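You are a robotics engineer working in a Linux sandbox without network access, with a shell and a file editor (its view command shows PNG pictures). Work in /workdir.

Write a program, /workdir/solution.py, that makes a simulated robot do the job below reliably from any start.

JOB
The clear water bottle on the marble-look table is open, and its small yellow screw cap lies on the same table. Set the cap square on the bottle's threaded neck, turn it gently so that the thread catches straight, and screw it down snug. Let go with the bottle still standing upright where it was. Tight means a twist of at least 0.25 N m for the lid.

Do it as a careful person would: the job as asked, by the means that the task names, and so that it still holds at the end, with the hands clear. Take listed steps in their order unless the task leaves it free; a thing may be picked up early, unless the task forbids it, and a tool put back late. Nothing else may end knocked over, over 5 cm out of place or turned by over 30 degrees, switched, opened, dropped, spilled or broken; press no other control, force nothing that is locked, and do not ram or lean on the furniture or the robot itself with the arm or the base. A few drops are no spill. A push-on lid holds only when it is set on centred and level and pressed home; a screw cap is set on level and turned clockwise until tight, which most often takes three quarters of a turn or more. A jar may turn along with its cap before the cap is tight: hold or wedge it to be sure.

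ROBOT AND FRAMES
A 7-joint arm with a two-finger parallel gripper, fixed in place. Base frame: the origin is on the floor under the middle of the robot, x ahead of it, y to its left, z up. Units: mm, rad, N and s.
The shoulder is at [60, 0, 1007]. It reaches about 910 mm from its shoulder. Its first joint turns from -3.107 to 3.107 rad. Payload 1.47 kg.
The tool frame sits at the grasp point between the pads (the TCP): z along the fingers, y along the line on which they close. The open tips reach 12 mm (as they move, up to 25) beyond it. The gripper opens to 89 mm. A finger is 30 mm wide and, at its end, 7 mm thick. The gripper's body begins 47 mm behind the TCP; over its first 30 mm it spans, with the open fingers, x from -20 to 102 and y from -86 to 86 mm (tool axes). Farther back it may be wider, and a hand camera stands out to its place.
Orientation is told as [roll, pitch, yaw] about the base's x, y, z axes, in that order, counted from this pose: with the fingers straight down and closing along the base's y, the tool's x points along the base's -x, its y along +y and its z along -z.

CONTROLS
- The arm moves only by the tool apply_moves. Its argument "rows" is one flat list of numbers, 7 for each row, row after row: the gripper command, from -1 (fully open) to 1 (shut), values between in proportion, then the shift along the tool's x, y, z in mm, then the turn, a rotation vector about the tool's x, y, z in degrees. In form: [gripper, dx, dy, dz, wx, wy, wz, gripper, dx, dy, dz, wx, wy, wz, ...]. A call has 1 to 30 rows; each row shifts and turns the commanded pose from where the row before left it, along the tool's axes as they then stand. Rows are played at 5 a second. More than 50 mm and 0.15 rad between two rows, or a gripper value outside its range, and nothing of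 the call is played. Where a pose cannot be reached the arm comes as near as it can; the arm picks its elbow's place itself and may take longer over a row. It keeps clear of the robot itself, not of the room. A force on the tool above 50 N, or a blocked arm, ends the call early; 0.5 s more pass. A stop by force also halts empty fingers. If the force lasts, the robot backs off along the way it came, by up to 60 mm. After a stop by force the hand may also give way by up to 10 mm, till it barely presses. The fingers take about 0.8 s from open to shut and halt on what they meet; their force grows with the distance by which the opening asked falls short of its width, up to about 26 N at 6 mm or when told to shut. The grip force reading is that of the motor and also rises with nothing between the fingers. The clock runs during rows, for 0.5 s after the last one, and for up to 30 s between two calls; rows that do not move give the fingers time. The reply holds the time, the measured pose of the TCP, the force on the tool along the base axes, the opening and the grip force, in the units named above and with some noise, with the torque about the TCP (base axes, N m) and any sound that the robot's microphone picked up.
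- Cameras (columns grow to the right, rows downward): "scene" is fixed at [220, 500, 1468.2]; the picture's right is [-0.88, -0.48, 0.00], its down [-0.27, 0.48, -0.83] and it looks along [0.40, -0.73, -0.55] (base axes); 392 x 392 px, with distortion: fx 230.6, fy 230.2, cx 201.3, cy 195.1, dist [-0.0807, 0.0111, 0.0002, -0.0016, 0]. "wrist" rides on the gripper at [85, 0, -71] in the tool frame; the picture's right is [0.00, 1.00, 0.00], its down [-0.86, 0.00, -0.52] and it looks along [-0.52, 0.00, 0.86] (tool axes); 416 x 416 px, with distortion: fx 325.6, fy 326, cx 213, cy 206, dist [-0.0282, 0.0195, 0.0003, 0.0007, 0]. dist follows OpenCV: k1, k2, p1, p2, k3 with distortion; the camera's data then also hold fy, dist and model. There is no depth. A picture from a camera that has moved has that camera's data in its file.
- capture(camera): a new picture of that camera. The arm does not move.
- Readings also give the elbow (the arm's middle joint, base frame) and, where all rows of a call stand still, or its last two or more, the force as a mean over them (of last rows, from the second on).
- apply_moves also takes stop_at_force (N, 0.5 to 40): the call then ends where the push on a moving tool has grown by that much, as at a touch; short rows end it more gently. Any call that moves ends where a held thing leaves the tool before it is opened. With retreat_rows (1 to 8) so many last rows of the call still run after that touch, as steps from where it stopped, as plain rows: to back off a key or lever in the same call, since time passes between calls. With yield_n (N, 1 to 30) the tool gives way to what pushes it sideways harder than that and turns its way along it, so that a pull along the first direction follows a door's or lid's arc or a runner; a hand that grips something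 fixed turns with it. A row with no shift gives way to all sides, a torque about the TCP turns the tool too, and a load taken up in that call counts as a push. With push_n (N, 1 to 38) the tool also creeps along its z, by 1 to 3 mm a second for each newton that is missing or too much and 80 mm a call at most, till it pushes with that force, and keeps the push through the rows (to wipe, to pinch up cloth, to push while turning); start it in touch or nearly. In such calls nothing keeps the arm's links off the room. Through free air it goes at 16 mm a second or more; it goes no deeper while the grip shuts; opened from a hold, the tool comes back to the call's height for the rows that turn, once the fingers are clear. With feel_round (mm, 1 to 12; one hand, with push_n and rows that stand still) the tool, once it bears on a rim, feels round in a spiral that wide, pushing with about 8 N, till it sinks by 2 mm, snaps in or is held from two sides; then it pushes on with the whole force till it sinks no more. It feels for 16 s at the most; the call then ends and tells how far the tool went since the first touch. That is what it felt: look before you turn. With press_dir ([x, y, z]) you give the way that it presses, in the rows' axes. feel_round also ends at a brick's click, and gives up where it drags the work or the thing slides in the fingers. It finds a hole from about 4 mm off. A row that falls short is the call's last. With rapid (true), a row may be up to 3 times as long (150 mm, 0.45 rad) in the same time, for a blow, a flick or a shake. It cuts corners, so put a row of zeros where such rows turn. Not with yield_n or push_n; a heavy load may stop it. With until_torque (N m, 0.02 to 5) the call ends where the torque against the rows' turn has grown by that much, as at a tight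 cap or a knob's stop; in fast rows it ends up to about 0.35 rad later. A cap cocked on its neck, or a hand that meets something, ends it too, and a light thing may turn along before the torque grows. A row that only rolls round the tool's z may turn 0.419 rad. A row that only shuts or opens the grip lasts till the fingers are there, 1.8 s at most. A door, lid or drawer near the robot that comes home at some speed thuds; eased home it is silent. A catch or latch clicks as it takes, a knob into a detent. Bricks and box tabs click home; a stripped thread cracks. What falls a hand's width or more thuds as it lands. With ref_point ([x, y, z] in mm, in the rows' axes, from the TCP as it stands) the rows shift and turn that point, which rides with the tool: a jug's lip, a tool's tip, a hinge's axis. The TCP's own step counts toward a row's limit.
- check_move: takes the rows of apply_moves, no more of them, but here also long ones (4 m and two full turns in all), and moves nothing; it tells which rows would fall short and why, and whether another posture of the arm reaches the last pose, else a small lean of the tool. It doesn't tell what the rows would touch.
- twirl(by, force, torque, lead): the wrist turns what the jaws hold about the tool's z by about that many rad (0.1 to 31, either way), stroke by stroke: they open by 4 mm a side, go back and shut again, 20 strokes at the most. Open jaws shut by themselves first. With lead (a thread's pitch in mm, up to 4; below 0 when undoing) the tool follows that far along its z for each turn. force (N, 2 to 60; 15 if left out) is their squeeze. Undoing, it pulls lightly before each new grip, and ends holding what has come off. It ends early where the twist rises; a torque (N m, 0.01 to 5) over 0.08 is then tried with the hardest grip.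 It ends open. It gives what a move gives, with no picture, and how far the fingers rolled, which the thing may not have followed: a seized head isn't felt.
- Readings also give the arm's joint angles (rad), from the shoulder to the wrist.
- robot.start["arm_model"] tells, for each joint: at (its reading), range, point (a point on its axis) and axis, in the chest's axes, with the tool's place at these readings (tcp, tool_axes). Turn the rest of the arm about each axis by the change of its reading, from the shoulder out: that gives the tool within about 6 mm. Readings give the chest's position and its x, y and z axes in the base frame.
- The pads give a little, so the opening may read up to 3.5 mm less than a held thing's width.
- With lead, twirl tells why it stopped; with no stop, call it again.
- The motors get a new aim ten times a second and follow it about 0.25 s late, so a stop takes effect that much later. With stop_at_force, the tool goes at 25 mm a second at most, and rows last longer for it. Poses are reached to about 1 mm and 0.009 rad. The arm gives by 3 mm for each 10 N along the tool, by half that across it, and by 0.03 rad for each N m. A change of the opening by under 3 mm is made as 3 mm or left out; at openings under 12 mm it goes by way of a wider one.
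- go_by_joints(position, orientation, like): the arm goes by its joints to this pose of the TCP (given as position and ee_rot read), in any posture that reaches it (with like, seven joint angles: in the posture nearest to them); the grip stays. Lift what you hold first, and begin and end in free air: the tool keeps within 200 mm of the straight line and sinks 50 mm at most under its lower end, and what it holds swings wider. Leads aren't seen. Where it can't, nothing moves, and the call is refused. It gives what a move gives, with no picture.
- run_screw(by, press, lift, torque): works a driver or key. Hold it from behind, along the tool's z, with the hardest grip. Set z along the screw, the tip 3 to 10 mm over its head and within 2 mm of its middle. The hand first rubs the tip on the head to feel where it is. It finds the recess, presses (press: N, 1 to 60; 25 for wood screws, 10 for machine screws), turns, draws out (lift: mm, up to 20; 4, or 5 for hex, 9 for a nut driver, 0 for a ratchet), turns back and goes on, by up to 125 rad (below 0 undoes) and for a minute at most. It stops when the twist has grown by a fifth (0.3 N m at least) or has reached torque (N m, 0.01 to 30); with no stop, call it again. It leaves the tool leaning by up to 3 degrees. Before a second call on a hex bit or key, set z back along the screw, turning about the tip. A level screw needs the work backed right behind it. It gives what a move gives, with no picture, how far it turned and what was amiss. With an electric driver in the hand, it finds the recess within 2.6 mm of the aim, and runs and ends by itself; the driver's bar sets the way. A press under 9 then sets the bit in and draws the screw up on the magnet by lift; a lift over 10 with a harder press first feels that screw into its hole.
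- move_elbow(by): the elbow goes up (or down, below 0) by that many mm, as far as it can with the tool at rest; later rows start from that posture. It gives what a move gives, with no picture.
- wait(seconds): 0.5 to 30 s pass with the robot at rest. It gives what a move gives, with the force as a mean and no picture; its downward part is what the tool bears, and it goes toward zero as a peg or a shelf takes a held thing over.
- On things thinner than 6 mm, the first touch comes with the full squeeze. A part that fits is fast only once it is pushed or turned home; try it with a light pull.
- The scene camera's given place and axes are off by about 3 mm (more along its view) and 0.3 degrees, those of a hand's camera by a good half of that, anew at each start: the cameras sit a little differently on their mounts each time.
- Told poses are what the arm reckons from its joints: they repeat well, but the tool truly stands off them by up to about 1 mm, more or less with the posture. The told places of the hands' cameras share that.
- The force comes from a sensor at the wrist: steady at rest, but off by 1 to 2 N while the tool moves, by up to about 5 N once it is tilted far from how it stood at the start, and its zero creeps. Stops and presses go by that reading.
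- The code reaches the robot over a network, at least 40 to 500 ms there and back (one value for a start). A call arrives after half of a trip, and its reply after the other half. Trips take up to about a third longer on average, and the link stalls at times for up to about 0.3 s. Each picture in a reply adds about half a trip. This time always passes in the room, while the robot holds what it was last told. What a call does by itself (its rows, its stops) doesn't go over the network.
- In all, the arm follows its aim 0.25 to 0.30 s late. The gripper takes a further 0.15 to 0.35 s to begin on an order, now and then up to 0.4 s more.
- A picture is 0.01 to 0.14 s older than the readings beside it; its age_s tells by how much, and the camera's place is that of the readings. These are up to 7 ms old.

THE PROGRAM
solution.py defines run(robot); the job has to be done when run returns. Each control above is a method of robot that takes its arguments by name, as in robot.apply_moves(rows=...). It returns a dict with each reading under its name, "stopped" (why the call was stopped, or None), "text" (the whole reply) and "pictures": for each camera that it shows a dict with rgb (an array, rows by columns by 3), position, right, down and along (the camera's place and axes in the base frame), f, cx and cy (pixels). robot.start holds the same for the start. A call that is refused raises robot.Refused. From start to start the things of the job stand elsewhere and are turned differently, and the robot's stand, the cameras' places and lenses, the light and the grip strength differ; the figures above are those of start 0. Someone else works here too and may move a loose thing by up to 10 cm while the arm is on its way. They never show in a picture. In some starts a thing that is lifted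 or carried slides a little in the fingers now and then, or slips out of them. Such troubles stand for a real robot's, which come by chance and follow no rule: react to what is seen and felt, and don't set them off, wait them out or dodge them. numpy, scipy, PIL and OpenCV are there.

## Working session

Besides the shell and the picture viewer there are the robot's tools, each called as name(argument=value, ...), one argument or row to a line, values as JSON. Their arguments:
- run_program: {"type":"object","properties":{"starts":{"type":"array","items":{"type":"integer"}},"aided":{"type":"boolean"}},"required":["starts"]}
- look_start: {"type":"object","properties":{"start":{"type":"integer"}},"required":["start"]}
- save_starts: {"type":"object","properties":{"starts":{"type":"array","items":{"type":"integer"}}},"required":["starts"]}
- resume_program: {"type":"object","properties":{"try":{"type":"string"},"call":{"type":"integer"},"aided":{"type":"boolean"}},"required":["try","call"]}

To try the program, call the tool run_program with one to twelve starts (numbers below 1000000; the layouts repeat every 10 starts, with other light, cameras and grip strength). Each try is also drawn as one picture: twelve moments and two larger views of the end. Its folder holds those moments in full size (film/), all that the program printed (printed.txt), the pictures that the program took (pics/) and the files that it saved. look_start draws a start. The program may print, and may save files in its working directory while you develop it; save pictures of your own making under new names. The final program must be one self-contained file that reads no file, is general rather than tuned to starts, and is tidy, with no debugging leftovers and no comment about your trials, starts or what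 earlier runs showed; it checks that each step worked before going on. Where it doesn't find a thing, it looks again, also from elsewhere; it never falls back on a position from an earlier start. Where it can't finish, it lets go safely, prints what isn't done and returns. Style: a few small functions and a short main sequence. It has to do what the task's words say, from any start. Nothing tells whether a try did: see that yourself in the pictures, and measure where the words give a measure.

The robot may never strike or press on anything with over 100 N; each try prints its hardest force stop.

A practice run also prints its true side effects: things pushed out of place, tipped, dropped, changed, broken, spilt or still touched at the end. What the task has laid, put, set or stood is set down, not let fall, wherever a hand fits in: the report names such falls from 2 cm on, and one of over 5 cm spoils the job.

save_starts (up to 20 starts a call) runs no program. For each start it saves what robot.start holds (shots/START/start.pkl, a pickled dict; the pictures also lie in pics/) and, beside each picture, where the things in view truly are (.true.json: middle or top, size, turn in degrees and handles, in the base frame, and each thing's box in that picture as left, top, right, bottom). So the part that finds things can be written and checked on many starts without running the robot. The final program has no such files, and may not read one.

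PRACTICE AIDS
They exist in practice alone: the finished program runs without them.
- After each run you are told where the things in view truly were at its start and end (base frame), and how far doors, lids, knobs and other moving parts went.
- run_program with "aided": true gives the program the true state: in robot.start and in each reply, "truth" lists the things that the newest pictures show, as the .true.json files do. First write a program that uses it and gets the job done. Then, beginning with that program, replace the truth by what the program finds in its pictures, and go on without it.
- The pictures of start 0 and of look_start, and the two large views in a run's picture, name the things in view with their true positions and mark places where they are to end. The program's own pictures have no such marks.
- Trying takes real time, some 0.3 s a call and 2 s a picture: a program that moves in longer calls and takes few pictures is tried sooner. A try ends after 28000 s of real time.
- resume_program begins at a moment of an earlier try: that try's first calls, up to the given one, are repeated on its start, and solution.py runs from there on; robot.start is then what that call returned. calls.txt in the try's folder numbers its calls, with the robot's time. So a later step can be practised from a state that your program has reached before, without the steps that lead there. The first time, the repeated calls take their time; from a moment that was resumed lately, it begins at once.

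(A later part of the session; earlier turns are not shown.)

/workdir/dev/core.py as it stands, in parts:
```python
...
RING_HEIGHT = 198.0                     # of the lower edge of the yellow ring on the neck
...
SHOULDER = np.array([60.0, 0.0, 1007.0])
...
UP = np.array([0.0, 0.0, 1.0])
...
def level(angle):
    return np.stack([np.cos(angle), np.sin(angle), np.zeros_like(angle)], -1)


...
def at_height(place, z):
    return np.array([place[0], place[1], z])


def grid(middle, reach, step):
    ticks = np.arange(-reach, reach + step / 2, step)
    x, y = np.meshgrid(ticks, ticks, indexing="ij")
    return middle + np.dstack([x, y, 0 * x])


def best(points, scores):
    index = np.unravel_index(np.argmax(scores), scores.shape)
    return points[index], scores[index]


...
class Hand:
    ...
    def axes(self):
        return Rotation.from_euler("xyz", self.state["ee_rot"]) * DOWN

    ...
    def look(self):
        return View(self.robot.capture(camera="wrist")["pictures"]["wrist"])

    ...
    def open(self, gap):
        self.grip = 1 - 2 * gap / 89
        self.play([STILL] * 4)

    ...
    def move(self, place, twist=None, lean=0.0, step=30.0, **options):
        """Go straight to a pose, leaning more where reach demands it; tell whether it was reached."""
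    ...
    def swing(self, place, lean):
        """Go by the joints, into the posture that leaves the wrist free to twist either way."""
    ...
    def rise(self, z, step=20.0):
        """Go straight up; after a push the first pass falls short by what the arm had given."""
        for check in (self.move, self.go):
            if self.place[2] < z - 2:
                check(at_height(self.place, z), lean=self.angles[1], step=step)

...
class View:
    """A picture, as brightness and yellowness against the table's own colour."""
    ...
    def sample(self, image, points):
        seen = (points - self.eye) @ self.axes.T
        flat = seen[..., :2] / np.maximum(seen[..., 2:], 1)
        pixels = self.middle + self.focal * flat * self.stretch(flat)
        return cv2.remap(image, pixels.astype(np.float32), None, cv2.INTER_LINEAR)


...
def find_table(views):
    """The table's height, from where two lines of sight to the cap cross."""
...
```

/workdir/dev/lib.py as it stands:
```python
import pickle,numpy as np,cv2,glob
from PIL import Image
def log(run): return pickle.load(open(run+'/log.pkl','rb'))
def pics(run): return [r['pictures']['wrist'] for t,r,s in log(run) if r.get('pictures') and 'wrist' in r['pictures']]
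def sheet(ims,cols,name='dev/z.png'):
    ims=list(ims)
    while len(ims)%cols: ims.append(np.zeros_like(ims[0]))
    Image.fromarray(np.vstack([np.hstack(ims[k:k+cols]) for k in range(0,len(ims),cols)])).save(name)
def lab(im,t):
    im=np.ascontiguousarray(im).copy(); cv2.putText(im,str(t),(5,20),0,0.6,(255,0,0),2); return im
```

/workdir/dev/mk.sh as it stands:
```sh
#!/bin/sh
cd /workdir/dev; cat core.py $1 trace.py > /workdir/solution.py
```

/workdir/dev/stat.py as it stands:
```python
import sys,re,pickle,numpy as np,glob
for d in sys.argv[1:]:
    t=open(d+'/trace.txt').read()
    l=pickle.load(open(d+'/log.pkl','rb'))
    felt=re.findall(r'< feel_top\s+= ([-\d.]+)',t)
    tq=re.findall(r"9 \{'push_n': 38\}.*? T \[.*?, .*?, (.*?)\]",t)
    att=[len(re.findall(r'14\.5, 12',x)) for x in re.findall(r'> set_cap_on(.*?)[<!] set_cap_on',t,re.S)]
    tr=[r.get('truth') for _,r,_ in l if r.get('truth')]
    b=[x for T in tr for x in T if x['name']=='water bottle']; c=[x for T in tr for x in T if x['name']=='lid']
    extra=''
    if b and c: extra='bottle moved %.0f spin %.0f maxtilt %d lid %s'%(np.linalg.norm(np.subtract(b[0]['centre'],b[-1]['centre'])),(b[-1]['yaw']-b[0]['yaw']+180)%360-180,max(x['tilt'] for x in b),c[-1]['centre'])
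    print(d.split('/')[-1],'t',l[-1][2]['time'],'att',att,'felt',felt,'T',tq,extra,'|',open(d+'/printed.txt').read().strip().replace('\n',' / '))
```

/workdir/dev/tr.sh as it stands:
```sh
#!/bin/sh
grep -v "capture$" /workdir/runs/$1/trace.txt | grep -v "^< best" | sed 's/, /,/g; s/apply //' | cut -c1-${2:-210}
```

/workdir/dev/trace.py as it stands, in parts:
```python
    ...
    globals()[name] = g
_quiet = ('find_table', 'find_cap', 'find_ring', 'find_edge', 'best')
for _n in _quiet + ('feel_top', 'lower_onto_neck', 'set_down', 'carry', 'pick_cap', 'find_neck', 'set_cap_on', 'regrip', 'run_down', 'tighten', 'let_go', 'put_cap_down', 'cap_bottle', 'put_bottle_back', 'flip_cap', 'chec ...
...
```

```bash
cd /workdir; python dev/stat.py runs/029_start*; dev/tr.sh 029_start29 200 | sed -n '/> put_bottle_back/,$p' | grep -v "^< find_cap.*None" | head -40; tail -5 runs/029_start29/trace.txt; tail -3 runs/029_start29/calls.txt
```

```text
029_start20 t 129.1 att [1] felt ['7.3', '9.7'] T ['0.32'] bottle moved 2 spin -20 maxtilt 1 lid [471.0, 230.0, 1090.0] | True True True
029_start21 t 275.5 att [1] felt ['6.8', '9.6'] T ['0.22', '0.29'] bottle moved 10 spin -66 maxtilt 1 lid [655.0, 385.0, 1090.0] | Looking again: the table was not felt / True True True
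029_start22 t 130.7 att [1] felt ['6.9', '9.8'] T ['0.31'] bottle moved 0 spin -30 maxtilt 0 lid [401.0, 223.0, 1090.0] | True True True
029_start23 t 156.7 att [1] felt ['7.2', '9.9'] T ['0.32'] bottle moved 2 spin -6 maxtilt 0 lid [541.0, 266.0, 1090.0] | True True True
029_start24 t 159.7 att [2] felt ['7.4', '10.1'] T ['0.29', '0.34'] bottle moved 2 spin -40 maxtilt 0 lid [481.0, 368.0, 1090.0] | True True True
029_start25 t 255.3 att [2] felt ['6.9', '9.7'] T ['0.32'] bottle moved 1 spin -65 maxtilt 4 lid [574.0, 495.0, 1090.0] | Looking again: the hand was stopped on its way / True True True
029_start26 t 141.1 att [2] felt ['7.3', '9.9'] T ['0.32'] bottle moved 1 spin -6 maxtilt 0 lid [339.0, 409.0, 1090.0] | True True True
029_start27 t 211.3 att [1] felt ['7.2', '9.6'] T ['0.31'] bottle moved 5 spin -19 maxtilt 1 lid [564.0, 480.0, 1090.0] | True True True
029_start28 t 208.9 att [1] felt ['7.0', '9.6'] T ['0.23', '0.31'] bottle moved 1 spin -35 maxtilt 1 lid [516.0, 373.0, 1090.0] | True True True
152 412.8 s capture
153 422.6 s go_by_joints
154 422.9 s captureTraceback (most recent call last):
  File "/workdir/dev/stat.py", line 4, in <module>
    l=pickle.load(open(d+'/log.pkl','rb'))
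                  ~~~~^^^^^^^^^^^^^^^^^^^
FileNotFoundError: [Errno 2] No such file or directory: 'runs/029_start29/log.pkl'
```

```bash
cd /workdir; for s in 21 25 31; do echo == $s; dev/tr.sh 029_start$s 260 | grep -B14 -m1 "^!"; done
```

```text
== 21
  18 4  t 44.1 [490.4,286.3,1103.5] [-0.002,0.747,-2.559] j7 -0.059 F [0.2,0.3,-1.2] T [0.04,-0.1,-0.01] w 69.6 0.0 
        truth [('water',[506.0,297.0,986.0],-16.0,0),('lid',[672.0,177.0,886.0],-45.0,0)]
  19 5  t 45.9 [490.4,286.1,1172.8] [-0.002,0.747,-2.56] j7 -0.051 F [0.3,0.2,-1.1] T [0.05,-0.08,0.01] w 69.6 0.0 
< set_down  = None
< carry  = None
> pick_cap (.,.)
  20 15  t 49.7 [666.8,174.6,1171.9] [-0.129,0.182,2.81] j7 0.602 F [0.3,0.1,-0.2] T [-0.01,0.03,-0.01] w 69.6 0.0 
  21 4  t 51.6 [666.7,174.9,1172.0] [-0.129,0.183,2.812] j7 0.602 F [0.2,0.0,-0.5] T [0.01,0.02,0.0] w 54.9 0.1 
  22 7 {'stop_at_force': 6} t 59.1 [666.0,174.6,1009.9] [0.003,0.004,2.824] j7 0.606 F [0.2,-0.3,0.2] T [0.04,0.02,-0.01] w 54.9 0.0 
< find_cap (.,889.193) = [672.89,174.95,889.19]
  24 15 {'stop_at_force': 5} t 63.4 [673.8,175.1,943.1] [-0.005,0.0,2.824] j7 0.599 F [0.3,-0.1,0.1] T [0.01,0.05,0.0] w 54.9 0.0 
< find_cap (.,889.193) = [675.31,174.0,889.19]
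  26 6 {'stop_at_force': 5} t 65.8 [675.5,173.7,921.6] [0.0,0.0,2.817] j7 0.604 F [0.2,-0.3,0.0] T [0.04,0.03,0.0] w 54.9 0.1 
  27 22 {'stop_at_force': 3} t 70.5 [675.4,174.0,901.5] [0.0,0.0,2.817] j7 0.604 F [-0.2,-0.2,0.8] T [0.02,0.02,-0.01] w 54.9 0.7 stopped in row 20: the force on the tool changed by as much as was asked; the commanded pose now lies on the row's line,as far alo
! pick_cap Trouble('the table was not felt')
== 25
< find_ring (.,[576.21,497.04,1074.18],40) = [574.21,495.04,1074.18]
  12 21 {'stop_at_force': 5} t 21.2 [564.0,485.2,1090.8] [-0.009,0.749,-2.384] j7 0.079 F [-1.1,-1.3,-0.7] T [0.17,-0.18,0.03] w 69.8 0.0 
  13 4  t 23.3 [564.0,485.2,1091.0] [-0.009,0.749,-2.384] j7 0.079 F [-1.1,-1.5,-1.0] T [0.21,-0.21,0.05] w 37.8 0.0 
  14 4  t 25.3 [564.0,485.1,1091.0] [-0.011,0.75,-2.384] j7 0.079 F [-0.7,-1.7,-0.7] T [0.25,-0.15,0.06] w 26.1 24.8 
        truth [('water',[575.0,495.0,987.0],-155.0,0),('lid',[672.0,248.0,886.0],-45.0,0)]
  15 7  t 27.3 [562.6,485.1,1102.0] [0.002,0.748,-2.377] j7 0.082 F [-1.2,-1.4,-5.0] T [0.16,-0.16,0.04] w 26.1 25.3 
        truth [('water',[574.0,494.0,997.0],-155.0,1),('lid',[672.0,248.0,886.0],-45.0,0)]
  16 24 {'stop_at_force': 8} t 32.0 [488.2,409.3,1102.6] [0.0,0.751,-2.377] j7 -0.042 F [-0.9,-2.0,-1.5] T [0.29,-0.21,0.1] w 0.0 20.5 stopped in row 14: the held thing left the tool; the commanded pose is now the measured one
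        truth [('water',[554.0,468.0,988.0],-153.0,4),('lid',[672.0,248.0,886.0],-45.0,0)]
> set_down (.,.)
  17 4  t 34.2 [488.5,409.0,1102.1] [0.0,0.751,-2.377] j7 -0.042 F [-0.5,-1.4,-1.2] T [0.22,-0.16,0.08] w 69.8 0.0 
        truth [('water',[560.0,473.0,986.0],-153.0,0),('lid',[672.0,248.0,886.0],-45.0,0)]
  18 4  t 35.7 [488.3,409.2,1159.5] [0.0,0.751,-2.377] j7 -0.04 F [-1.0,-1.4,-1.1] T [0.21,-0.2,0.05] w 69.8 0.0 
< set_down  = None
! carry Trouble('the hand was stopped on its way')
== 31
< find_ring (.,[663.01,395.93,1073.96],40) = [661.01,391.93,1073.96]
  12 22 {'stop_at_force': 5} t 23.1 [648.7,383.8,1090.1] [-0.005,0.752,-2.564] j7 0.035 F [0.1,-0.1,0.4] T [-0.04,0.06,-0.01] w 69.8 0.1 
  13 4  t 25.2 [648.7,383.8,1090.0] [-0.005,0.752,-2.564] j7 0.035 F [0.1,0.0,0.4] T [-0.05,0.06,-0.02] w 37.8 0.0 
  14 4  t 27.3 [648.7,383.8,1090.0] [-0.007,0.752,-2.566] j7 0.035 F [0.2,-0.2,0.5] T [-0.03,0.09,-0.02] w 26.5 24.3 
        truth [('water',[662.0,392.0,987.0],-17.0,0),('lid',[672.0,177.0,886.0],-45.0,0)]
  15 8  t 29.6 [648.4,383.8,1102.2] [-0.005,0.749,-2.564] j7 0.033 F [0.1,0.0,-4.3] T [-0.05,0.07,-0.01] w 26.5 23.4 
        truth [('water',[662.0,392.0,999.0],-17.0,0),('lid',[672.0,177.0,886.0],-45.0,0)]
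  16 25 {'stop_at_force': 8} t 33.1 [587.9,347.3,1101.7] [0.003,0.752,-2.557] j7 0.014 F [0.3,0.1,0.1] T [-0.04,0.05,-0.01] w 0.0 19.0 stopped in row 10: the held thing left the tool; the commanded pose is now the measured one
        truth [('water',[638.0,373.0,987.0],-12.0,1),('lid',[672.0,177.0,886.0],-45.0,0)]
> set_down (.,.)
  17 4  t 35.3 [587.9,347.5,1101.7] [0.005,0.752,-2.557] j7 0.014 F [0.1,0.0,0.2] T [-0.04,0.05,-0.01] w 70.6 0.1 
        truth [('water',[637.0,373.0,986.0],-12.0,0),('lid',[672.0,177.0,886.0],-45.0,0)]
  18 4  t 36.8 [587.7,347.3,1158.9] [0.005,0.752,-2.557] j7 0.007 F [0.1,-0.1,0.2] T [-0.02,0.04,-0.01] w 69.8 0.1 
< set_down  = None
! carry Trouble('the hand was stopped on its way')
```

```bash
cd /workdir; ls -la runs/029_start29 runs/029_start25 | head -40; cat runs/029_start29/printed.txt; ls runs/029_start29/pics | wc -l; df -h /workdir | tail -1; du -sh runs; sed -n 60,90p runs/029_start29/calls.txt
```

```text
runs/029_start25:
total 24076
drwxr-xr-x  4 agent agent     4096 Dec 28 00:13 .
drwxr-xr-x 68 agent agent     4096 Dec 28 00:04 ..
-rw-r--r--  1 agent agent     2789 Jan  1  1970 calls.txt
drwxr-xr-x  2 agent agent     4096 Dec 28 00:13 film
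-rw-r--r--  1 agent agent   892828 Jan  1  1970 film.png
-rw-r--r--  1 agent agent 12928788 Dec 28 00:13 log.pkl
drwxr-xr-x  2 agent agent     4096 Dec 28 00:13 pics
-rw-r--r--  1 agent agent       62 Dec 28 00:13 printed.txt
-rw-r--r--  1 agent agent    26546 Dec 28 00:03 solution.py
-rw-r--r--  1 agent agent 10776131 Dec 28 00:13 trace.txt

runs/029_start29:
total 1064
drwxr-xr-x  4 agent agent    4096 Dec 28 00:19 .
drwxr-xr-x 68 agent agent    4096 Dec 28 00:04 ..
-rw-r--r--  1 agent agent    3371 Jan  1  1970 calls.txt
drwxr-xr-x  2 agent agent    4096 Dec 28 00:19 film
-rw-r--r--  1 agent agent 1033306 Jan  1  1970 film.png
drwxr-xr-x  2 agent agent    4096 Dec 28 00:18 pics
-rw-r--r--  1 agent agent     170 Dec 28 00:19 printed.txt
-rw-r--r--  1 agent agent   26546 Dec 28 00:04 solution.py
-rw-r--r--  1 agent agent       0 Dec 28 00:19 trace.txt
Looking again: the cap or the bottle was not found
Looking again: the cap or the bottle was not found
Looking again: the cap or the bottle was not found
True False False
108
/dev/vda        252G  2.2G   79G   3% /
842M	runs
60 132.8 s apply_moves
61 134.8 s apply_moves
62 136.8 s apply_moves
63 139.1 s apply_moves
64 141.2 s apply_moves
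65 143.6 s apply_moves
66 146.3 s apply_moves
67 147.9 s apply_moves
68 150.1 s apply_moves
69 151.7 s apply_moves
70 154.5 s apply_moves
71 156.6 s go_by_joints
72 156.9 s capture
73 158.7 s go_by_joints
74 159.0 s capture
75 160.6 s go_by_joints
76 160.9 s capture
77 164.5 s go_by_joints
78 164.8 s capture
79 168.7 s go_by_joints
80 169.0 s capture
81 174.2 s go_by_joints
82 174.5 s capture
83 179.6 s go_by_joints
84 179.9 s capture
85 187.7 s go_by_joints
86 188.1 s capture
87 195.1 s go_by_joints
88 195.4 s capture
89 202.3 s go_by_joints
90 202.6 s capture
```

```bash
cd /workdir; sed -i "s/, 'find_edge', 'best')/, 'find_edge')/" dev/trace.py; grep -n "_quiet =" dev/trace.py; for f in runs/0{21,28,29}_*/trace.txt; do grep -v "^< best" $f > /tmp/t; cp /tmp/t $f; done; ls runs/029_start29/pics | sed -n 20,34p; python - <<'E'
import glob,cv2,numpy as np
fs=sorted(glob.glob('runs/029_start29/pics/*wrist.png'))
print(fs[11:17])
ims=[cv2.imread(f) for f in fs[12:18]]
cv2.imwrite('dev/z.png',np.vstack([np.hstack(ims[:3]),np.hstack(ims[3:])]))
E
```

```text
48:_quiet = ('find_table', 'find_cap', 'find_ring', 'find_edge')
031_wrist.png
033_wrist.json
033_wrist.png
042_wrist.json
042_wrist.png
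092_wrist.json
092_wrist.png
094_wrist.json
094_wrist.png
096_wrist.json
096_wrist.png
099_wrist.json
099_wrist.png
101_wrist.json
101_wrist.png
['runs/029_start29/pics/092_wrist.png', 'runs/029_start29/pics/094_wrist.png', 'runs/029_start29/pics/096_wrist.png', 'runs/029_start29/pics/099_wrist.png', 'runs/029_start29/pics/101_wrist.png', 'runs/029_start29/pics/104_wrist.png']
```

View /workdir/dev/z.png

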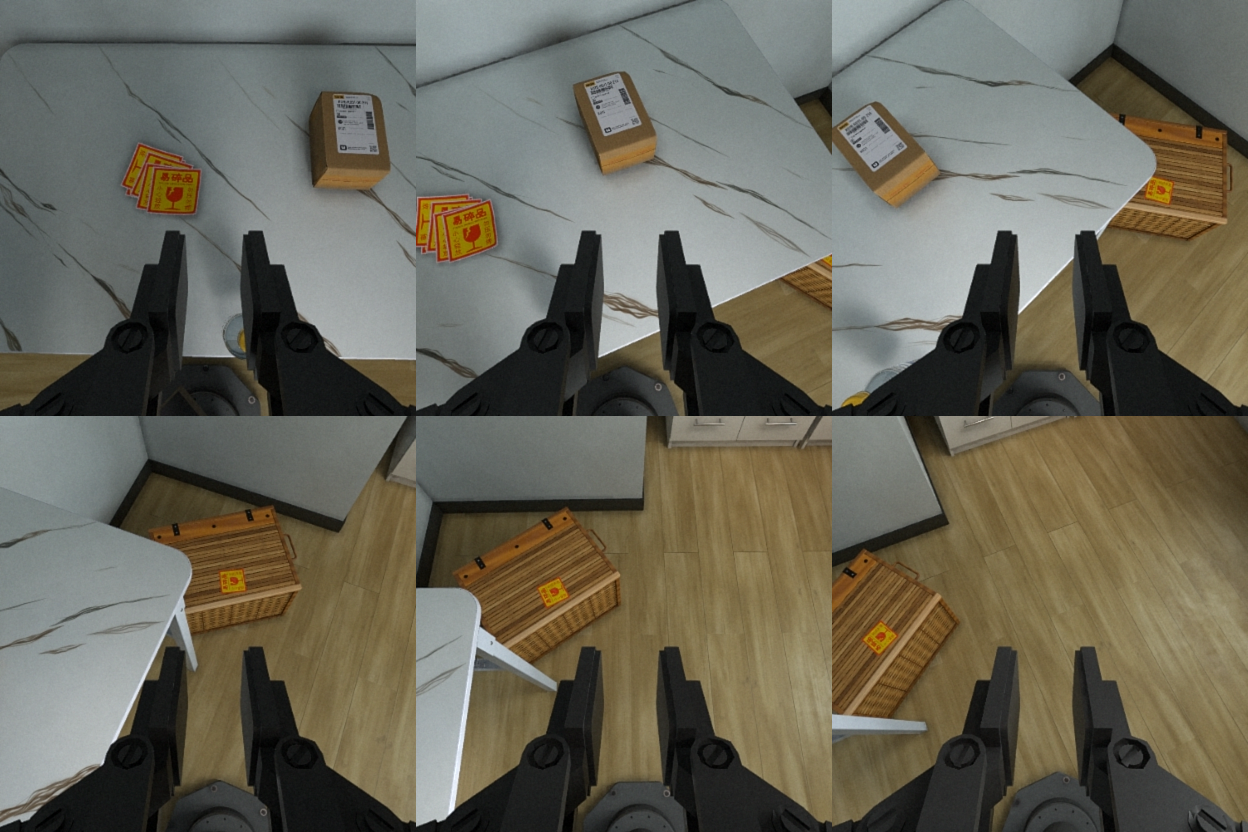

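```bash
cd /workdir; cat > dev/x2.py <<'E'

def run(robot):
    hand = Hand(robot)
    hand.grip = 1
    start = hand.place
    way = np.array([-1., -1., 0]) / 2 ** .5
    for i in range(1, 14):
        if not hand.move(start + way * 10 * i, 0, 0.75, step=8, stop_at_force=2.5):
            break
    for i in range(5):
        hand.look()
    hand.open(70)
    for i in range(5):
        hand.look()
E
dev/mk.sh x2.py
```

```text
(no output)
```

resume_program(
  try="029_start25",
  call=15,
  aided=true,
)

```text
start 25: the program ran to its end; ended at 35 s after 14 calls; force stops 0; side effects: none; picture: runs/030_start25/film.png
truly, at the start (base frame, mm): water bottle middle [575.0, 494.0, 986.0], turned -155.0 degrees
truly, at the end (base frame, mm): water bottle middle [557.0, 474.0, 986.0], turned -154.0 degrees; white backing paper middle [506.0, 575.0, 884.0], its own corners [[433.0, 580.0, 885.0], [501.0, 503.0, 897.0], [579.0, 570.0, 890.0], [511.0, 648.0, 884.0]], 100% lying open; fragile sticker middle [506.0, 575.0, 884.0], its own corners [[436.0, 579.0, 885.0], [501.0, 507.0, 897.0], [576.0, 570.0, 889.0], [511.0, 645.0, 883.0]], 100% lying open; white backing paper middle [496.0, 592.0, 883.0], its own corners [[423.0, 602.0, 886.0], [486.0, 520.0, 889.0], [568.0, 582.0, 886.0], [506.0, 665.0, 885.0]], 100% lying open; fragile sticker middle [496.0, 592.0, 883.0], its own corners [[426.0, 602.0, 886.0], [486.0, 523.0, 888.0], [566.0, 583.0, 886.0], [505.0, 662.0, 885.0]], 100% lying open; white backing paper middle [503.0, 611.0, 883.0], its own corners [[433.0, 633.0, 885.0], [481.0, 541.0, 884.0], [573.0, 589.0, 886.0], [526.0, 681.0, 888.0]], 100% lying open; fragile sticker middle [503.0, 611.0, 883.0], its own corners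 [[436.0, 633.0, 885.0], [482.0, 544.0, 884.0], [570.0, 590.0, 886.0], [525.0, 678.0, 888.0]], 100% lying open; white backing paper middle [498.0, 625.0, 883.0], its own corners [[426.0, 639.0, 886.0], [483.0, 553.0, 883.0], [569.0, 610.0, 886.0], [512.0, 696.0, 891.0]], 100% lying open; fragile sticker middle [498.0, 625.0, 883.0], its own corners [[429.0, 639.0, 886.0], [483.0, 555.0, 882.0], [567.0, 610.0, 885.0], [512.0, 693.0, 890.0]], 100% lying open; white backing paper middle [502.0, 640.0, 884.0], its own corners [[523.0, 709.0, 896.0], [432.0, 660.0, 891.0], [481.0, 569.0, 881.0], [572.0, 619.0, 887.0]], 100% lying open; fragile sticker middle [502.0, 640.0, 884.0], its own corners [[522.0, 706.0, 895.0], [435.0, 659.0, 890.0], [482.0, 572.0, 881.0], [569.0, 619.0, 887.0]], 100% lying open; lid middle [672.0, 248.0, 886.0], turned -45.0 degrees; small parcel middle [820.0, 396.0, 927.0], turned -47.0 degrees
```

resume_program(
  try="029_start31",
  call=15,
  aided=true,
)

```text
start 31: the program ran to its end; ended at 38 s after 14 calls; force stops 0; side effects: none; picture: runs/031_start31/film.png
truly, at the start (base frame, mm): water bottle middle [662.0, 392.0, 986.0], turned -17.0 degrees
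truly, at the end (base frame, mm): water bottle middle [639.0, 370.0, 986.0], turned -14.0 degrees; small parcel middle [820.0, 325.0, 927.0], turned -47.0 degrees; white backing paper middle [506.0, 504.0, 884.0], its own corners [[433.0, 509.0, 885.0], [501.0, 432.0, 897.0], [579.0, 499.0, 890.0], [511.0, 577.0, 884.0]], 100% lying open; fragile sticker middle [506.0, 504.0, 884.0], its own corners [[436.0, 509.0, 885.0], [501.0, 436.0, 897.0], [576.0, 499.0, 889.0], [511.0, 574.0, 883.0]], 100% lying open; lid middle [672.0, 177.0, 886.0], turned -45.0 degrees; white backing paper middle [496.0, 521.0, 883.0], its own corners [[423.0, 531.0, 886.0], [486.0, 449.0, 889.0], [569.0, 511.0, 886.0], [506.0, 594.0, 885.0]], 100% lying open; fragile sticker middle [496.0, 521.0, 883.0], its own corners [[426.0, 531.0, 886.0], [486.0, 452.0, 888.0], [566.0, 512.0, 886.0], [505.0, 591.0, 885.0]], 100% lying open; white backing paper middle [504.0, 540.0, 883.0], its own corners [[434.0, 563.0, 885.0], [481.0, 470.0, 884.0], [573.0, 518.0, 886.0], [526.0, 610.0, 888.0]], 100% lying open; fragile sticker middle [504.0, 540.0, 883.0], its own corners [[436.0, 562.0, 885.0], [482.0, 473.0, 884.0], [571.0, 519.0, 886.0], [525.0, 607.0, 888.0]], 100% lying open; white backing paper middle [498.0, 554.0, 883.0], its own corners [[426.0, 568.0, 886.0], [483.0, 482.0, 883.0], [570.0, 539.0, 886.0], [513.0, 625.0, 891.0]], 100% lying open; white backing paper middle [502.0, 569.0, 884.0], its own corners [[523.0, 638.0, 896.0], [432.0, 589.0, 891.0], [481.0, 499.0, 881.0], [572.0, 548.0, 887.0]], 100% lying open; fragile sticker middle [502.0, 569.0, 884.0], its own corners [[522.0, 635.0, 895.0], [435.0, 588.0, 890.0], [482.0, 501.0, 881.0], [570.0, 548.0, 887.0]], 100% lying open
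```

```bash
cd /workdir; for t in 030_start25 031_start31; do echo == $t; sed 's/, /,/g; s/apply //' runs/$t/trace.txt | cut -c1-250; done
```

```text
== 030_start25
  1 3 {'stop_at_force': 2.5} t 28.6 [555.9,477.6,1102.1] [0.0,0.748,-2.377] j7 0.075 F [-1.1,-1.4,-5.0] T [0.16,-0.14,0.04] w 26.1 25.3 
        truth [('water',[567.0,487.0,997.0],-155.0,1),('lid',[672.0,248.0,886.0],-45.0,0)]
  2 3 {'stop_at_force': 2.5} t 29.8 [548.9,470.5,1101.6] [-0.002,0.754,-2.369] j7 0.047 F [-1.1,-1.6,-5.1] T [0.18,-0.14,0.06] w 26.1 24.9 
        truth [('water',[560.0,480.0,997.0],-154.0,1),('lid',[672.0,248.0,886.0],-45.0,0)]
  3 3 {'stop_at_force': 2.5} t 31.1 [543.6,465.7,1103.8] [0.012,0.757,-2.37] j7 0.072 F [-0.8,-1.9,-0.8] T [0.22,-0.23,0.03] w 27.7 0.3 stopped in row 3: the force on the tool changed by as much as was asked; the commanded pose now lies on the row's 
        truth [('water',[557.0,475.0,987.0],-154.0,1),('lid',[672.0,248.0,886.0],-45.0,0)]
  4 capture
  5 capture
        truth [('water',[556.0,475.0,987.0],-154.0,1),('lid',[672.0,248.0,886.0],-45.0,0)]
  6 capture
  7 capture
  8 capture
  9 4  t 34.1 [542.5,466.3,1102.4] [0.016,0.758,-2.369] j7 0.079 F [-0.9,-1.5,-1.2] T [0.23,-0.2,0.06] w 69.4 0.1 
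        truth [('water',[557.0,474.0,986.0],-154.0,0),('lid',[672.0,248.0,886.0],-45.0,0)]
  10 capture
  11 capture
  12 capture
  13 capture
  14 capture
== 031_start31
  1 3 {'stop_at_force': 2.5} t 30.9 [641.3,377.4,1101.4] [0.005,0.751,-2.565] j7 0.049 F [0.1,-0.1,-3.9] T [-0.05,0.11,0.0] w 26.5 24.2 
        truth [('water',[655.0,385.0,998.0],-18.0,1),('lid',[672.0,177.0,886.0],-45.0,0)]
  2 3 {'stop_at_force': 2.5} t 32.2 [634.6,369.0,1102.3] [0.003,0.751,-2.565] j7 0.035 F [0.1,0.0,-3.8] T [-0.05,0.09,-0.01] w 25.7 23.8 
        truth [('water',[648.0,376.0,993.0],-14.0,1),('lid',[672.0,177.0,886.0],-45.0,0)]
  3 3 {'stop_at_force': 2.5} t 33.5 [629.1,364.5,1103.8] [-0.005,0.747,-2.581] j7 0.042 F [0.0,-0.2,0.6] T [-0.05,0.05,-0.02] w 26.1 0.2 stopped in row 3: the force on the tool changed by as much as was asked; the commanded pose now lies on the row's
        truth [('water',[639.0,370.0,986.0],-14.0,0),('lid',[672.0,177.0,886.0],-45.0,0)]
  4 capture
  5 capture
        truth [('water',[639.0,370.0,987.0],-14.0,0),('lid',[672.0,177.0,886.0],-45.0,0)]
  6 capture
  7 capture
  8 capture
  9 4  t 37.0 [628.8,364.6,1103.4] [-0.007,0.747,-2.582] j7 0.04 F [0.0,0.1,0.5] T [-0.06,0.06,-0.02] w 69.4 0.1 
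        truth [('water',[639.0,370.0,986.0],-14.0,0),('lid',[672.0,177.0,886.0],-45.0,0)]
  10 capture
  11 capture
  12 capture
  13 capture
  14 capture
```

```bash
cd /workdir; python - <<'E'
import pickle,glob,numpy as np,os
for d in sorted(glob.glob('runs/02[89]_*')):
    if not os.path.exists(d+'/log.pkl'): continue
    l=pickle.load(open(d+'/log.pkl','rb'))
    seq={}
    for n,r,last in l:
        for t in r.get('truth') or []:
            if t['name'] in('lid','small parcel') and t['centre'][2]<(890 if t['name']=='lid' else 2000):
                s=seq.setdefault(t['name'],[])
                if not s or np.linalg.norm(np.subtract(s[-1][1],t['centre']))>4: s.append((last['time'],t['centre']))
    print(d[5:],seq)
E
```

```text
028_start0 {'lid': [(13.8, [601.0, 177.0, 886.0])], 'small parcel': [(13.8, [749.0, 326.0, 927.0])]}
028_start1 {'small parcel': [(14.7, [820.0, 326.0, 927.0])], 'lid': [(14.7, [672.0, 177.0, 886.0])]}
028_start2 {'lid': [(16.4, [601.0, 177.0, 886.0])], 'small parcel': [(16.4, [749.0, 326.0, 927.0])]}
028_start3 {'lid': [(12.8, [672.0, 248.0, 886.0])], 'small parcel': [(12.8, [820.0, 396.0, 927.0])]}
028_start4 {'lid': [(15.8, [636.0, 283.0, 886.0]), (43.8, [645.0, 273.0, 886.0])], 'small parcel': [(15.8, [785.0, 432.0, 927.0])]}
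028_start5 {'small parcel': [(13.8, [820.0, 396.0, 927.0])], 'lid': [(13.8, [672.0, 248.0, 886.0])]}
028_start6 {'lid': [(16.1, [601.0, 248.0, 886.0])], 'small parcel': [(16.1, [749.0, 396.0, 927.0])]}
028_start7 {'small parcel': [(14.7, [750.0, 325.0, 927.0])], 'lid': [(14.7, [601.0, 177.0, 886.0])]}
028_start8 {'small parcel': [(15.2, [785.0, 290.0, 927.0])], 'lid': [(15.2, [636.0, 142.0, 886.0])]}
028_start9 {'lid': [(12.0, [601.0, 177.0, 886.0])], 'small parcel': [(12.0, [750.0, 325.0, 927.0])]}
029_start20 {'lid': [(0.0, [601.0, 177.0, 886.0]), (37.5, [600.0, 173.0, 887.0])], 'small parcel': [(13.4, [749.0, 326.0, 927.0])]}
029_start21 {'small parcel': [(14.0, [820.0, 325.0, 927.0])], 'lid': [(14.0, [672.0, 177.0, 886.0])]}
029_start22 {'lid': [(12.7, [601.0, 177.0, 886.0])], 'small parcel': [(12.7, [750.0, 325.0, 927.0])]}
029_start23 {'lid': [(16.1, [672.0, 248.0, 886.0])], 'small parcel': [(16.1, [820.0, 396.0, 927.0])]}
029_start24 {'lid': [(0.0, [636.0, 283.0, 886.0])], 'small parcel': [(15.0, [785.0, 432.0, 927.0])]}
029_start25 {'small parcel': [(12.2, [820.0, 396.0, 927.0])], 'lid': [(12.2, [672.0, 248.0, 886.0])]}
029_start26 {'lid': [(15.5, [601.0, 248.0, 886.0])], 'small parcel': [(15.5, [749.0, 396.0, 927.0])]}
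029_start27 {'small parcel': [(12.7, [749.0, 326.0, 927.0])], 'lid': [(12.7, [601.0, 177.0, 886.0])]}
029_start28 {'small parcel': [(11.2, [785.0, 290.0, 927.0])], 'lid': [(11.2, [636.0, 142.0, 886.0])]}
029_start30 {'lid': [(13.6, [601.0, 177.0, 886.0])], 'small parcel': [(13.6, [749.0, 326.0, 927.0])]}
029_start31 {'small parcel': [(13.8, [820.0, 325.0, 927.0])], 'lid': [(13.8, [672.0, 177.0, 886.0])]}
```

```bash
cd /workdir; cat > dev/rel.py <<'E'
import pickle,glob,numpy as np,os,sys
for d in sys.argv[1:]:
    if not os.path.exists(d+'/log.pkl'): continue
    l=pickle.load(open(d+'/log.pkl','rb'))
    out=[]; b0=None
    for n,r,last in l:
        T={t['name']:t for t in r.get('truth') or []}
        if 'lid' in T and 'water bottle' in T:
            c,b=T['lid'],T['water bottle']
            if b0 is None and abs(c['centre'][2]-1093)<=1 and np.hypot(*np.subtract(c['centre'],b['centre'])[:2])<3: b0=b['yaw']; r0=c['yaw']-b['yaw']
            if b0 is not None:
                v=(int((r0-(c['yaw']-b['yaw'])+20)%360-20),int((b0-b['yaw']+180)%360-180))
                if not out or max(abs(v[0]-out[-1][0]),abs(v[1]-out[-1][1]))>1: out.append(v)
    print(d[5:],out)
E
python dev/rel.py runs/02[89]_*
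```

```text
028_start0 [(0, 0), (50, 6), (247, 19), (257, 26)]
028_start1 [(0, 0), (56, 1), (248, 30), (259, 35), (258, 37)]
028_start2 [(0, 0), (56, 1), (247, 14), (258, 20)]
028_start3 [(0, 0), (53, 3), (249, 1), (258, 7), (260, 21)]
028_start4 [(0, 0), (52, 6), (245, 6), (258, 10), (260, 24)]
028_start5 [(0, 0), (54, 3), (246, 5), (258, 9)]
028_start6 [(0, 0), (55, 2), (244, 18), (258, 22)]
028_start7 [(0, 0), (52, 4), (248, 11), (258, 17)]
028_start8 [(0, 0), (56, 1), (247, 63), (259, 67)]
028_start9 [(0, 0), (54, 2), (249, 4), (259, 11)]
029_start20 [(0, 0), (56, 0), (246, 15), (258, 20)]
029_start21 [(0, 0), (50, 8), (250, 43), (259, 50), (260, 65), (259, 67)]
029_start22 [(0, 0), (55, 2), (249, 22), (258, 29)]
029_start23 [(0, 0), (55, 2), (247, 0), (259, 5)]
029_start24 [(0, 0), (47, 10), (245, 22), (258, 25), (260, 39)]
029_start25 [(0, 0), (56, 1), (245, 64), (257, 69)]
029_start26 [(0, 0), (55, 2), (245, 2), (258, 5)]
029_start27 [(0, 0), (46, 10), (249, 11), (258, 18)]
029_start28 [(0, 0), (54, 4), (245, 16), (258, 20), (259, 34)]
029_start30 [(0, 0), (54, 3), (247, 4), (257, 9), (257, 14), (258, 29)]
029_start31 [(0, 0), (46, 11), (247, 28), (258, 34)]
```

```bash
cd /workdir; cat > dev/x2.py <<'E'

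def run(robot):
    hand = Hand(robot)
    hand.open(89)
    hand.rise(1300)
    for out, z, lean in ((320, 1400, 0.45), (480, 1300, 0.95)):
        for azimuth in np.arange(1.2, -1.3, -0.4):
            hand.swing(at_height(SHOULDER + out * level(azimuth), z), lean)
            hand.look()
    for i in range(30):
        robot.wait(seconds=30)
E
dev/mk.sh x2.py
```

```text
(no output)
```

run_program(
  starts=[9],
  aided=true,
)

```text
start 9: the program ran to its end; ended at 945 s after 59 calls; force stops 0; side effects: none; picture: runs/032_start9/film.png
truly, at the start (base frame, mm): water bottle middle [337.0, 221.0, 986.0], turned 118.0 degrees
truly, at the end (base frame, mm): water bottle middle [337.0, 221.0, 986.0], turned 118.0 degrees
```

```bash
cd /workdir; dev/tr.sh 032_start9 150 | grep -v truth | head -17; python - <<'E'
import pickle,cv2,numpy as np
l=pickle.load(open('runs/032_start9/log.pkl','rb'))
ims=[r['pictures']['wrist']['rgb'][...,::-1] for n,r,_ in l if n=='capture']
ims=ims[:4]+ims[7:11]
cv2.imwrite('dev/z.png',cv2.resize(np.vstack([np.hstack(ims[:4]),np.hstack(ims[4:])]),None,fx=.8,fy=.8))
E
```

```text
  1 4  t 1.4 [280.8,153.8,1314.1] [0.0,0.0,0.0] j7 -2.438 F [-0.1,0.1,0.0] T [-0.01,-0.02,0.0] w 88.7 0.1 
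  2 go_by 0  t 5.0 [175.9,298.6,1400.2] [0.0,0.447,-1.941] j7 -0.016 F [-0.2,0.0,-0.4] T [0.05,-0.03,-0.03] w 88.7 0.0 
  4 go_by 0  t 6.5 [283.4,229.6,1399.8] [-0.005,0.449,-2.341] j7 -0.009 F [-0.1,0.2,-0.5] T [0.01,-0.04,-0.03] w 88.7 0.1 
  6 go_by 0  t 8.0 [355.3,124.6,1400.5] [-0.005,0.447,-2.745] j7 0.003 F [-0.1,0.2,-0.3] T [0.01,-0.03,-0.03] w 88.7 0.0 
  8 go_by 0  t 9.7 [380.3,-0.3,1400.2] [0.0,0.448,3.14] j7 0.003 F [0.2,0.4,-0.1] T [-0.02,0.02,-0.03] w 88.7 0.0 
  10 go_by 0  t 11.1 [354.4,-125.7,1399.4] [-0.005,0.449,2.739] j7 0.005 F [0.1,-0.3,0.1] T [0.05,0.0,-0.01] w 88.7 0.0 
  12 go_by 0  t 12.6 [282.4,-230.1,1400.0] [-0.002,0.447,2.341] j7 0.003 F [0.4,0.0,-0.3] T [0.01,0.04,-0.03] w 88.7 0.0 
  14 go_by 0  t 14.2 [175.9,-298.3,1400.6] [-0.004,0.447,1.939] j7 0.014 F [0.5,0.0,0.2] T [0.03,0.07,-0.02] w 88.7 0.1 
  16 go_by 0  t 18.1 [233.4,447.9,1300.1] [0.005,0.955,-1.937] j7 -0.017 F [-0.3,-0.1,-1.0] T [0.16,-0.07,-0.06] w 88.7 0.1 
  18 go_by 0  t 19.7 [394.4,344.5,1299.7] [-0.009,0.949,-2.348] j7 -0.01 F [-0.3,0.2,-1.0] T [0.11,-0.1,-0.06] w 88.7 0.0 
  20 go_by 0  t 21.1 [502.4,186.0,1299.1] [-0.012,0.948,-2.749] j7 -0.009 F [-0.1,0.6,-1.0] T [0.05,-0.12,-0.08] w 88.7 0.1 
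  22 go_by 0  t 22.5 [540.2,-0.4,1300.3] [-0.005,0.948,3.142] j7 -0.01 F [0.9,0.1,-0.6] T [0.03,-0.01,-0.03] w 88.7 0.0 
  24 go_by 0  t 23.9 [501.8,-188.3,1299.6] [-0.003,0.948,2.745] j7 -0.005 F [0.6,0.2,-0.6] T [0.01,-0.02,-0.06] w 88.7 0.0 
  26 go_by 0  t 25.5 [394.1,-344.4,1300.0] [-0.002,0.955,2.342] j7 0.007 F [0.7,-0.1,-0.4] T [0.02,0.03,-0.04] w 88.7 0.1 
  28 go_by 0  t 27.1 [233.4,-447.7,1300.4] [0.0,0.946,1.942] j7 -0.024 F [0.8,0.1,-0.4] T [-0.03,0.06,-0.07] w 88.7 0.0 
  30 wait 0 {'seconds': 30} t 57.9 [233.9,-447.4,1300.5] [0.0,0.946,1.942] j7 -0.023 F [0.9,0.0,-0.5] T [-0.02,0.06,-0.07] w 88.7 0.1 
  31 wait 0 {'seconds': 30} t 88.5 [233.9,-447.4,1300.5] [0.0,0.946,1.942] j7 -0.023 F [0.8,0.1,-0.4] T [-0.02,0.06,-0.07] w 88.7 0.0 
```

View /workdir/dev/z.png

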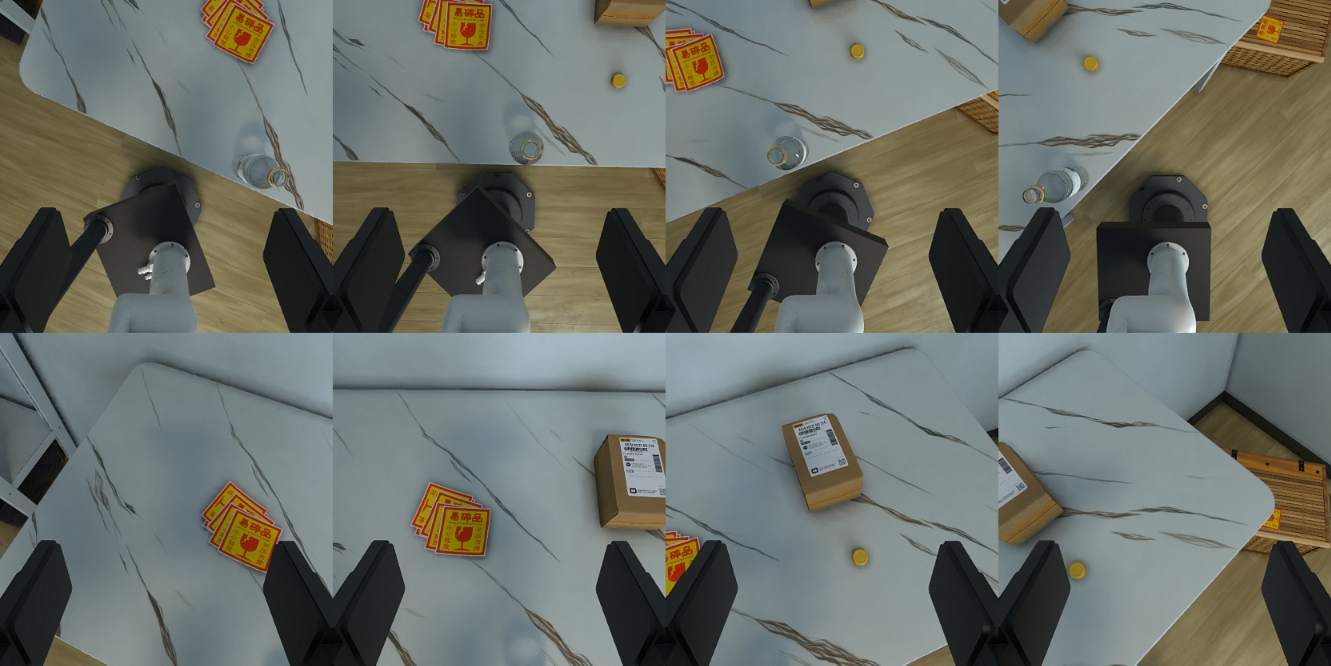

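```bash
cd /workdir; cat > dev/v6.py <<'E'
import pickle,glob,sys,os,time
sys.path.insert(0,'dev')
from core import *
import core
def ring_score(view,table):
    guess=at_height(view.eye+450*view.axes[2],table+RING_HEIGHT)
    points = grid(guess + 2 * UP, 360, 2.0)
    ways = level(np.linspace(0, 2 * np.pi, 16, endpoint=False))
    inner, band, outer = (np.array([view.sample(view.yellow, points + radius * way) for way in ways]) for radius in (8, 14.5, 21))
    ground = np.maximum(inner, outer)
    scores = np.clip(band - ground, -0.04, 0.08).mean(0) - 0.3 * np.median(ground, 0).clip(0)
    return best(points, scores)
B={0:(469,229),1:(662,392),2:(401,223),3:(542,268),4:(481,366),5:(575,494),6:(339,410),7:(559,482),8:(515,374),9:(337,221)}
for d in sorted(glob.glob('runs/018_*'))+['runs/032_start9']+sorted(glob.glob('runs/029_*')):
    if not os.path.exists(d+'/log.pkl'): continue
    l=pickle.load(open(d+'/log.pkl','rb'))
    views=[View(r['pictures']['wrist']) for i,(n,r,_) in enumerate(l) if n=='capture' and l[i-1][0]=='go_by_joints']
    if '029' in d: views=views[:3]
    k=int(d.split('start')[1])%10
    tabs=[(i,j,find_table([views[i],views[j]])) for i,j in combinations(range(min(5,len(views))),2)]
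    print(d[5:],' '.join('%d%d:%.0f'%(i,j,t-880) for i,j,t in tabs if t is not None),end=' | ')
    t=find_table(views)
    out=[]
    for v in views:
        p,s=ring_score(v,t); e=np.hypot(p[0]-B[k][0],p[1]-B[k][1])
        out.append('%.0f%s'%(s*1000,'' if e<15 else 'x'))
    print(' '.join(out))
E
python dev/v6.py
```

```text
018_start0  | 
018_start1  | 
018_start17  | 
018_start19  | 
018_start2  | 
018_start3  | 
018_start4  | 
018_start5  | 
018_start6  | 
018_start7  | 
018_start8  | 
018_start9  | 
032_start9 12:0 13:-1 14:-2 23:-1 24:-3 34:-3 | 36 60 61 68 12x 22x 9x 27x 23x 25x 16x 9x 6x 24x
029_start20 12:4 | 27x 57 59
029_start21 12:9 | 22x 56 56
029_start22 12:3 | 24x 40 56
029_start23 12:6 | 22x 40 52
029_start24 12:2 | 50 44 51
029_start25 12:-4 | 50 55 57
029_start26 12:-2 | 52 57 53
029_start27 12:-4 | 51 48 48
029_start28 12:3 | 24 45 43
029_start30 12:-2 | 25x 50 57
029_start31 12:-4 | 26x 58 63
```

```bash
cd /workdir; sed -n 1,25p dev/v5.py; python - <<'E'
import pickle
l=pickle.load(open('runs/018_start0/log.pkl','rb'))
print(type(l),len(l),[type(x) for x in l[:2]], [x[0] for x in l[:6]] if isinstance(l[0],tuple) else l[0].keys())
E
```

```text
from lib import *
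from vis import *
import time
B={0:(469,229),1:(662,392),2:(401,223),3:(542,268),4:(481,366),5:(575,494),6:(339,410),7:(559,482),8:(515,374),9:(337,221)}
L=[(s,p) for s in [0,1,2,3,4,5,6,7,8,9,17,19] for p in pics(f'runs/018_start{s}')]+[(s,pickle.load(open(f'shots/{s}/start.pkl','rb'))['pictures']['wrist']) for s in range(10,20)]
for s,p in L:
    v=View(p); t=time.time()
    caps=[((v.eye+r*(886.5-v.eye[2])/r[2])[:2].round(),round(float(d/((886.5-v.eye[2])/r[2])),2),f) for r,d,f in cap_sights(v)]
    c=v.eye+v.axes[2]*(1081-v.eye[2])/v.axes[2,2]
    G=grid(c,400,2.); S=ring_scores(v,G)
    near=np.linalg.norm(G[...,:2]-B[s%10],axis=2)<20
    k=np.unravel_index(np.where(near,S,-1).argmax(),S.shape);j=np.unravel_index(np.where(near,-1,S).argmax(),S.shape)
    print(s,'ring',(G[k][:2]-B[s%10]).round(),S[k].round(3),v.pixels(G[k]).round(),'false',S[j].round(3),v.pixels(G[j]).round(),caps,round(time.time()-t,1))
<class 'list'> 7 [<class 'tuple'>, <class 'tuple'>] ['start', 'go', 'joints', 'look', 'joints', 'look']
```

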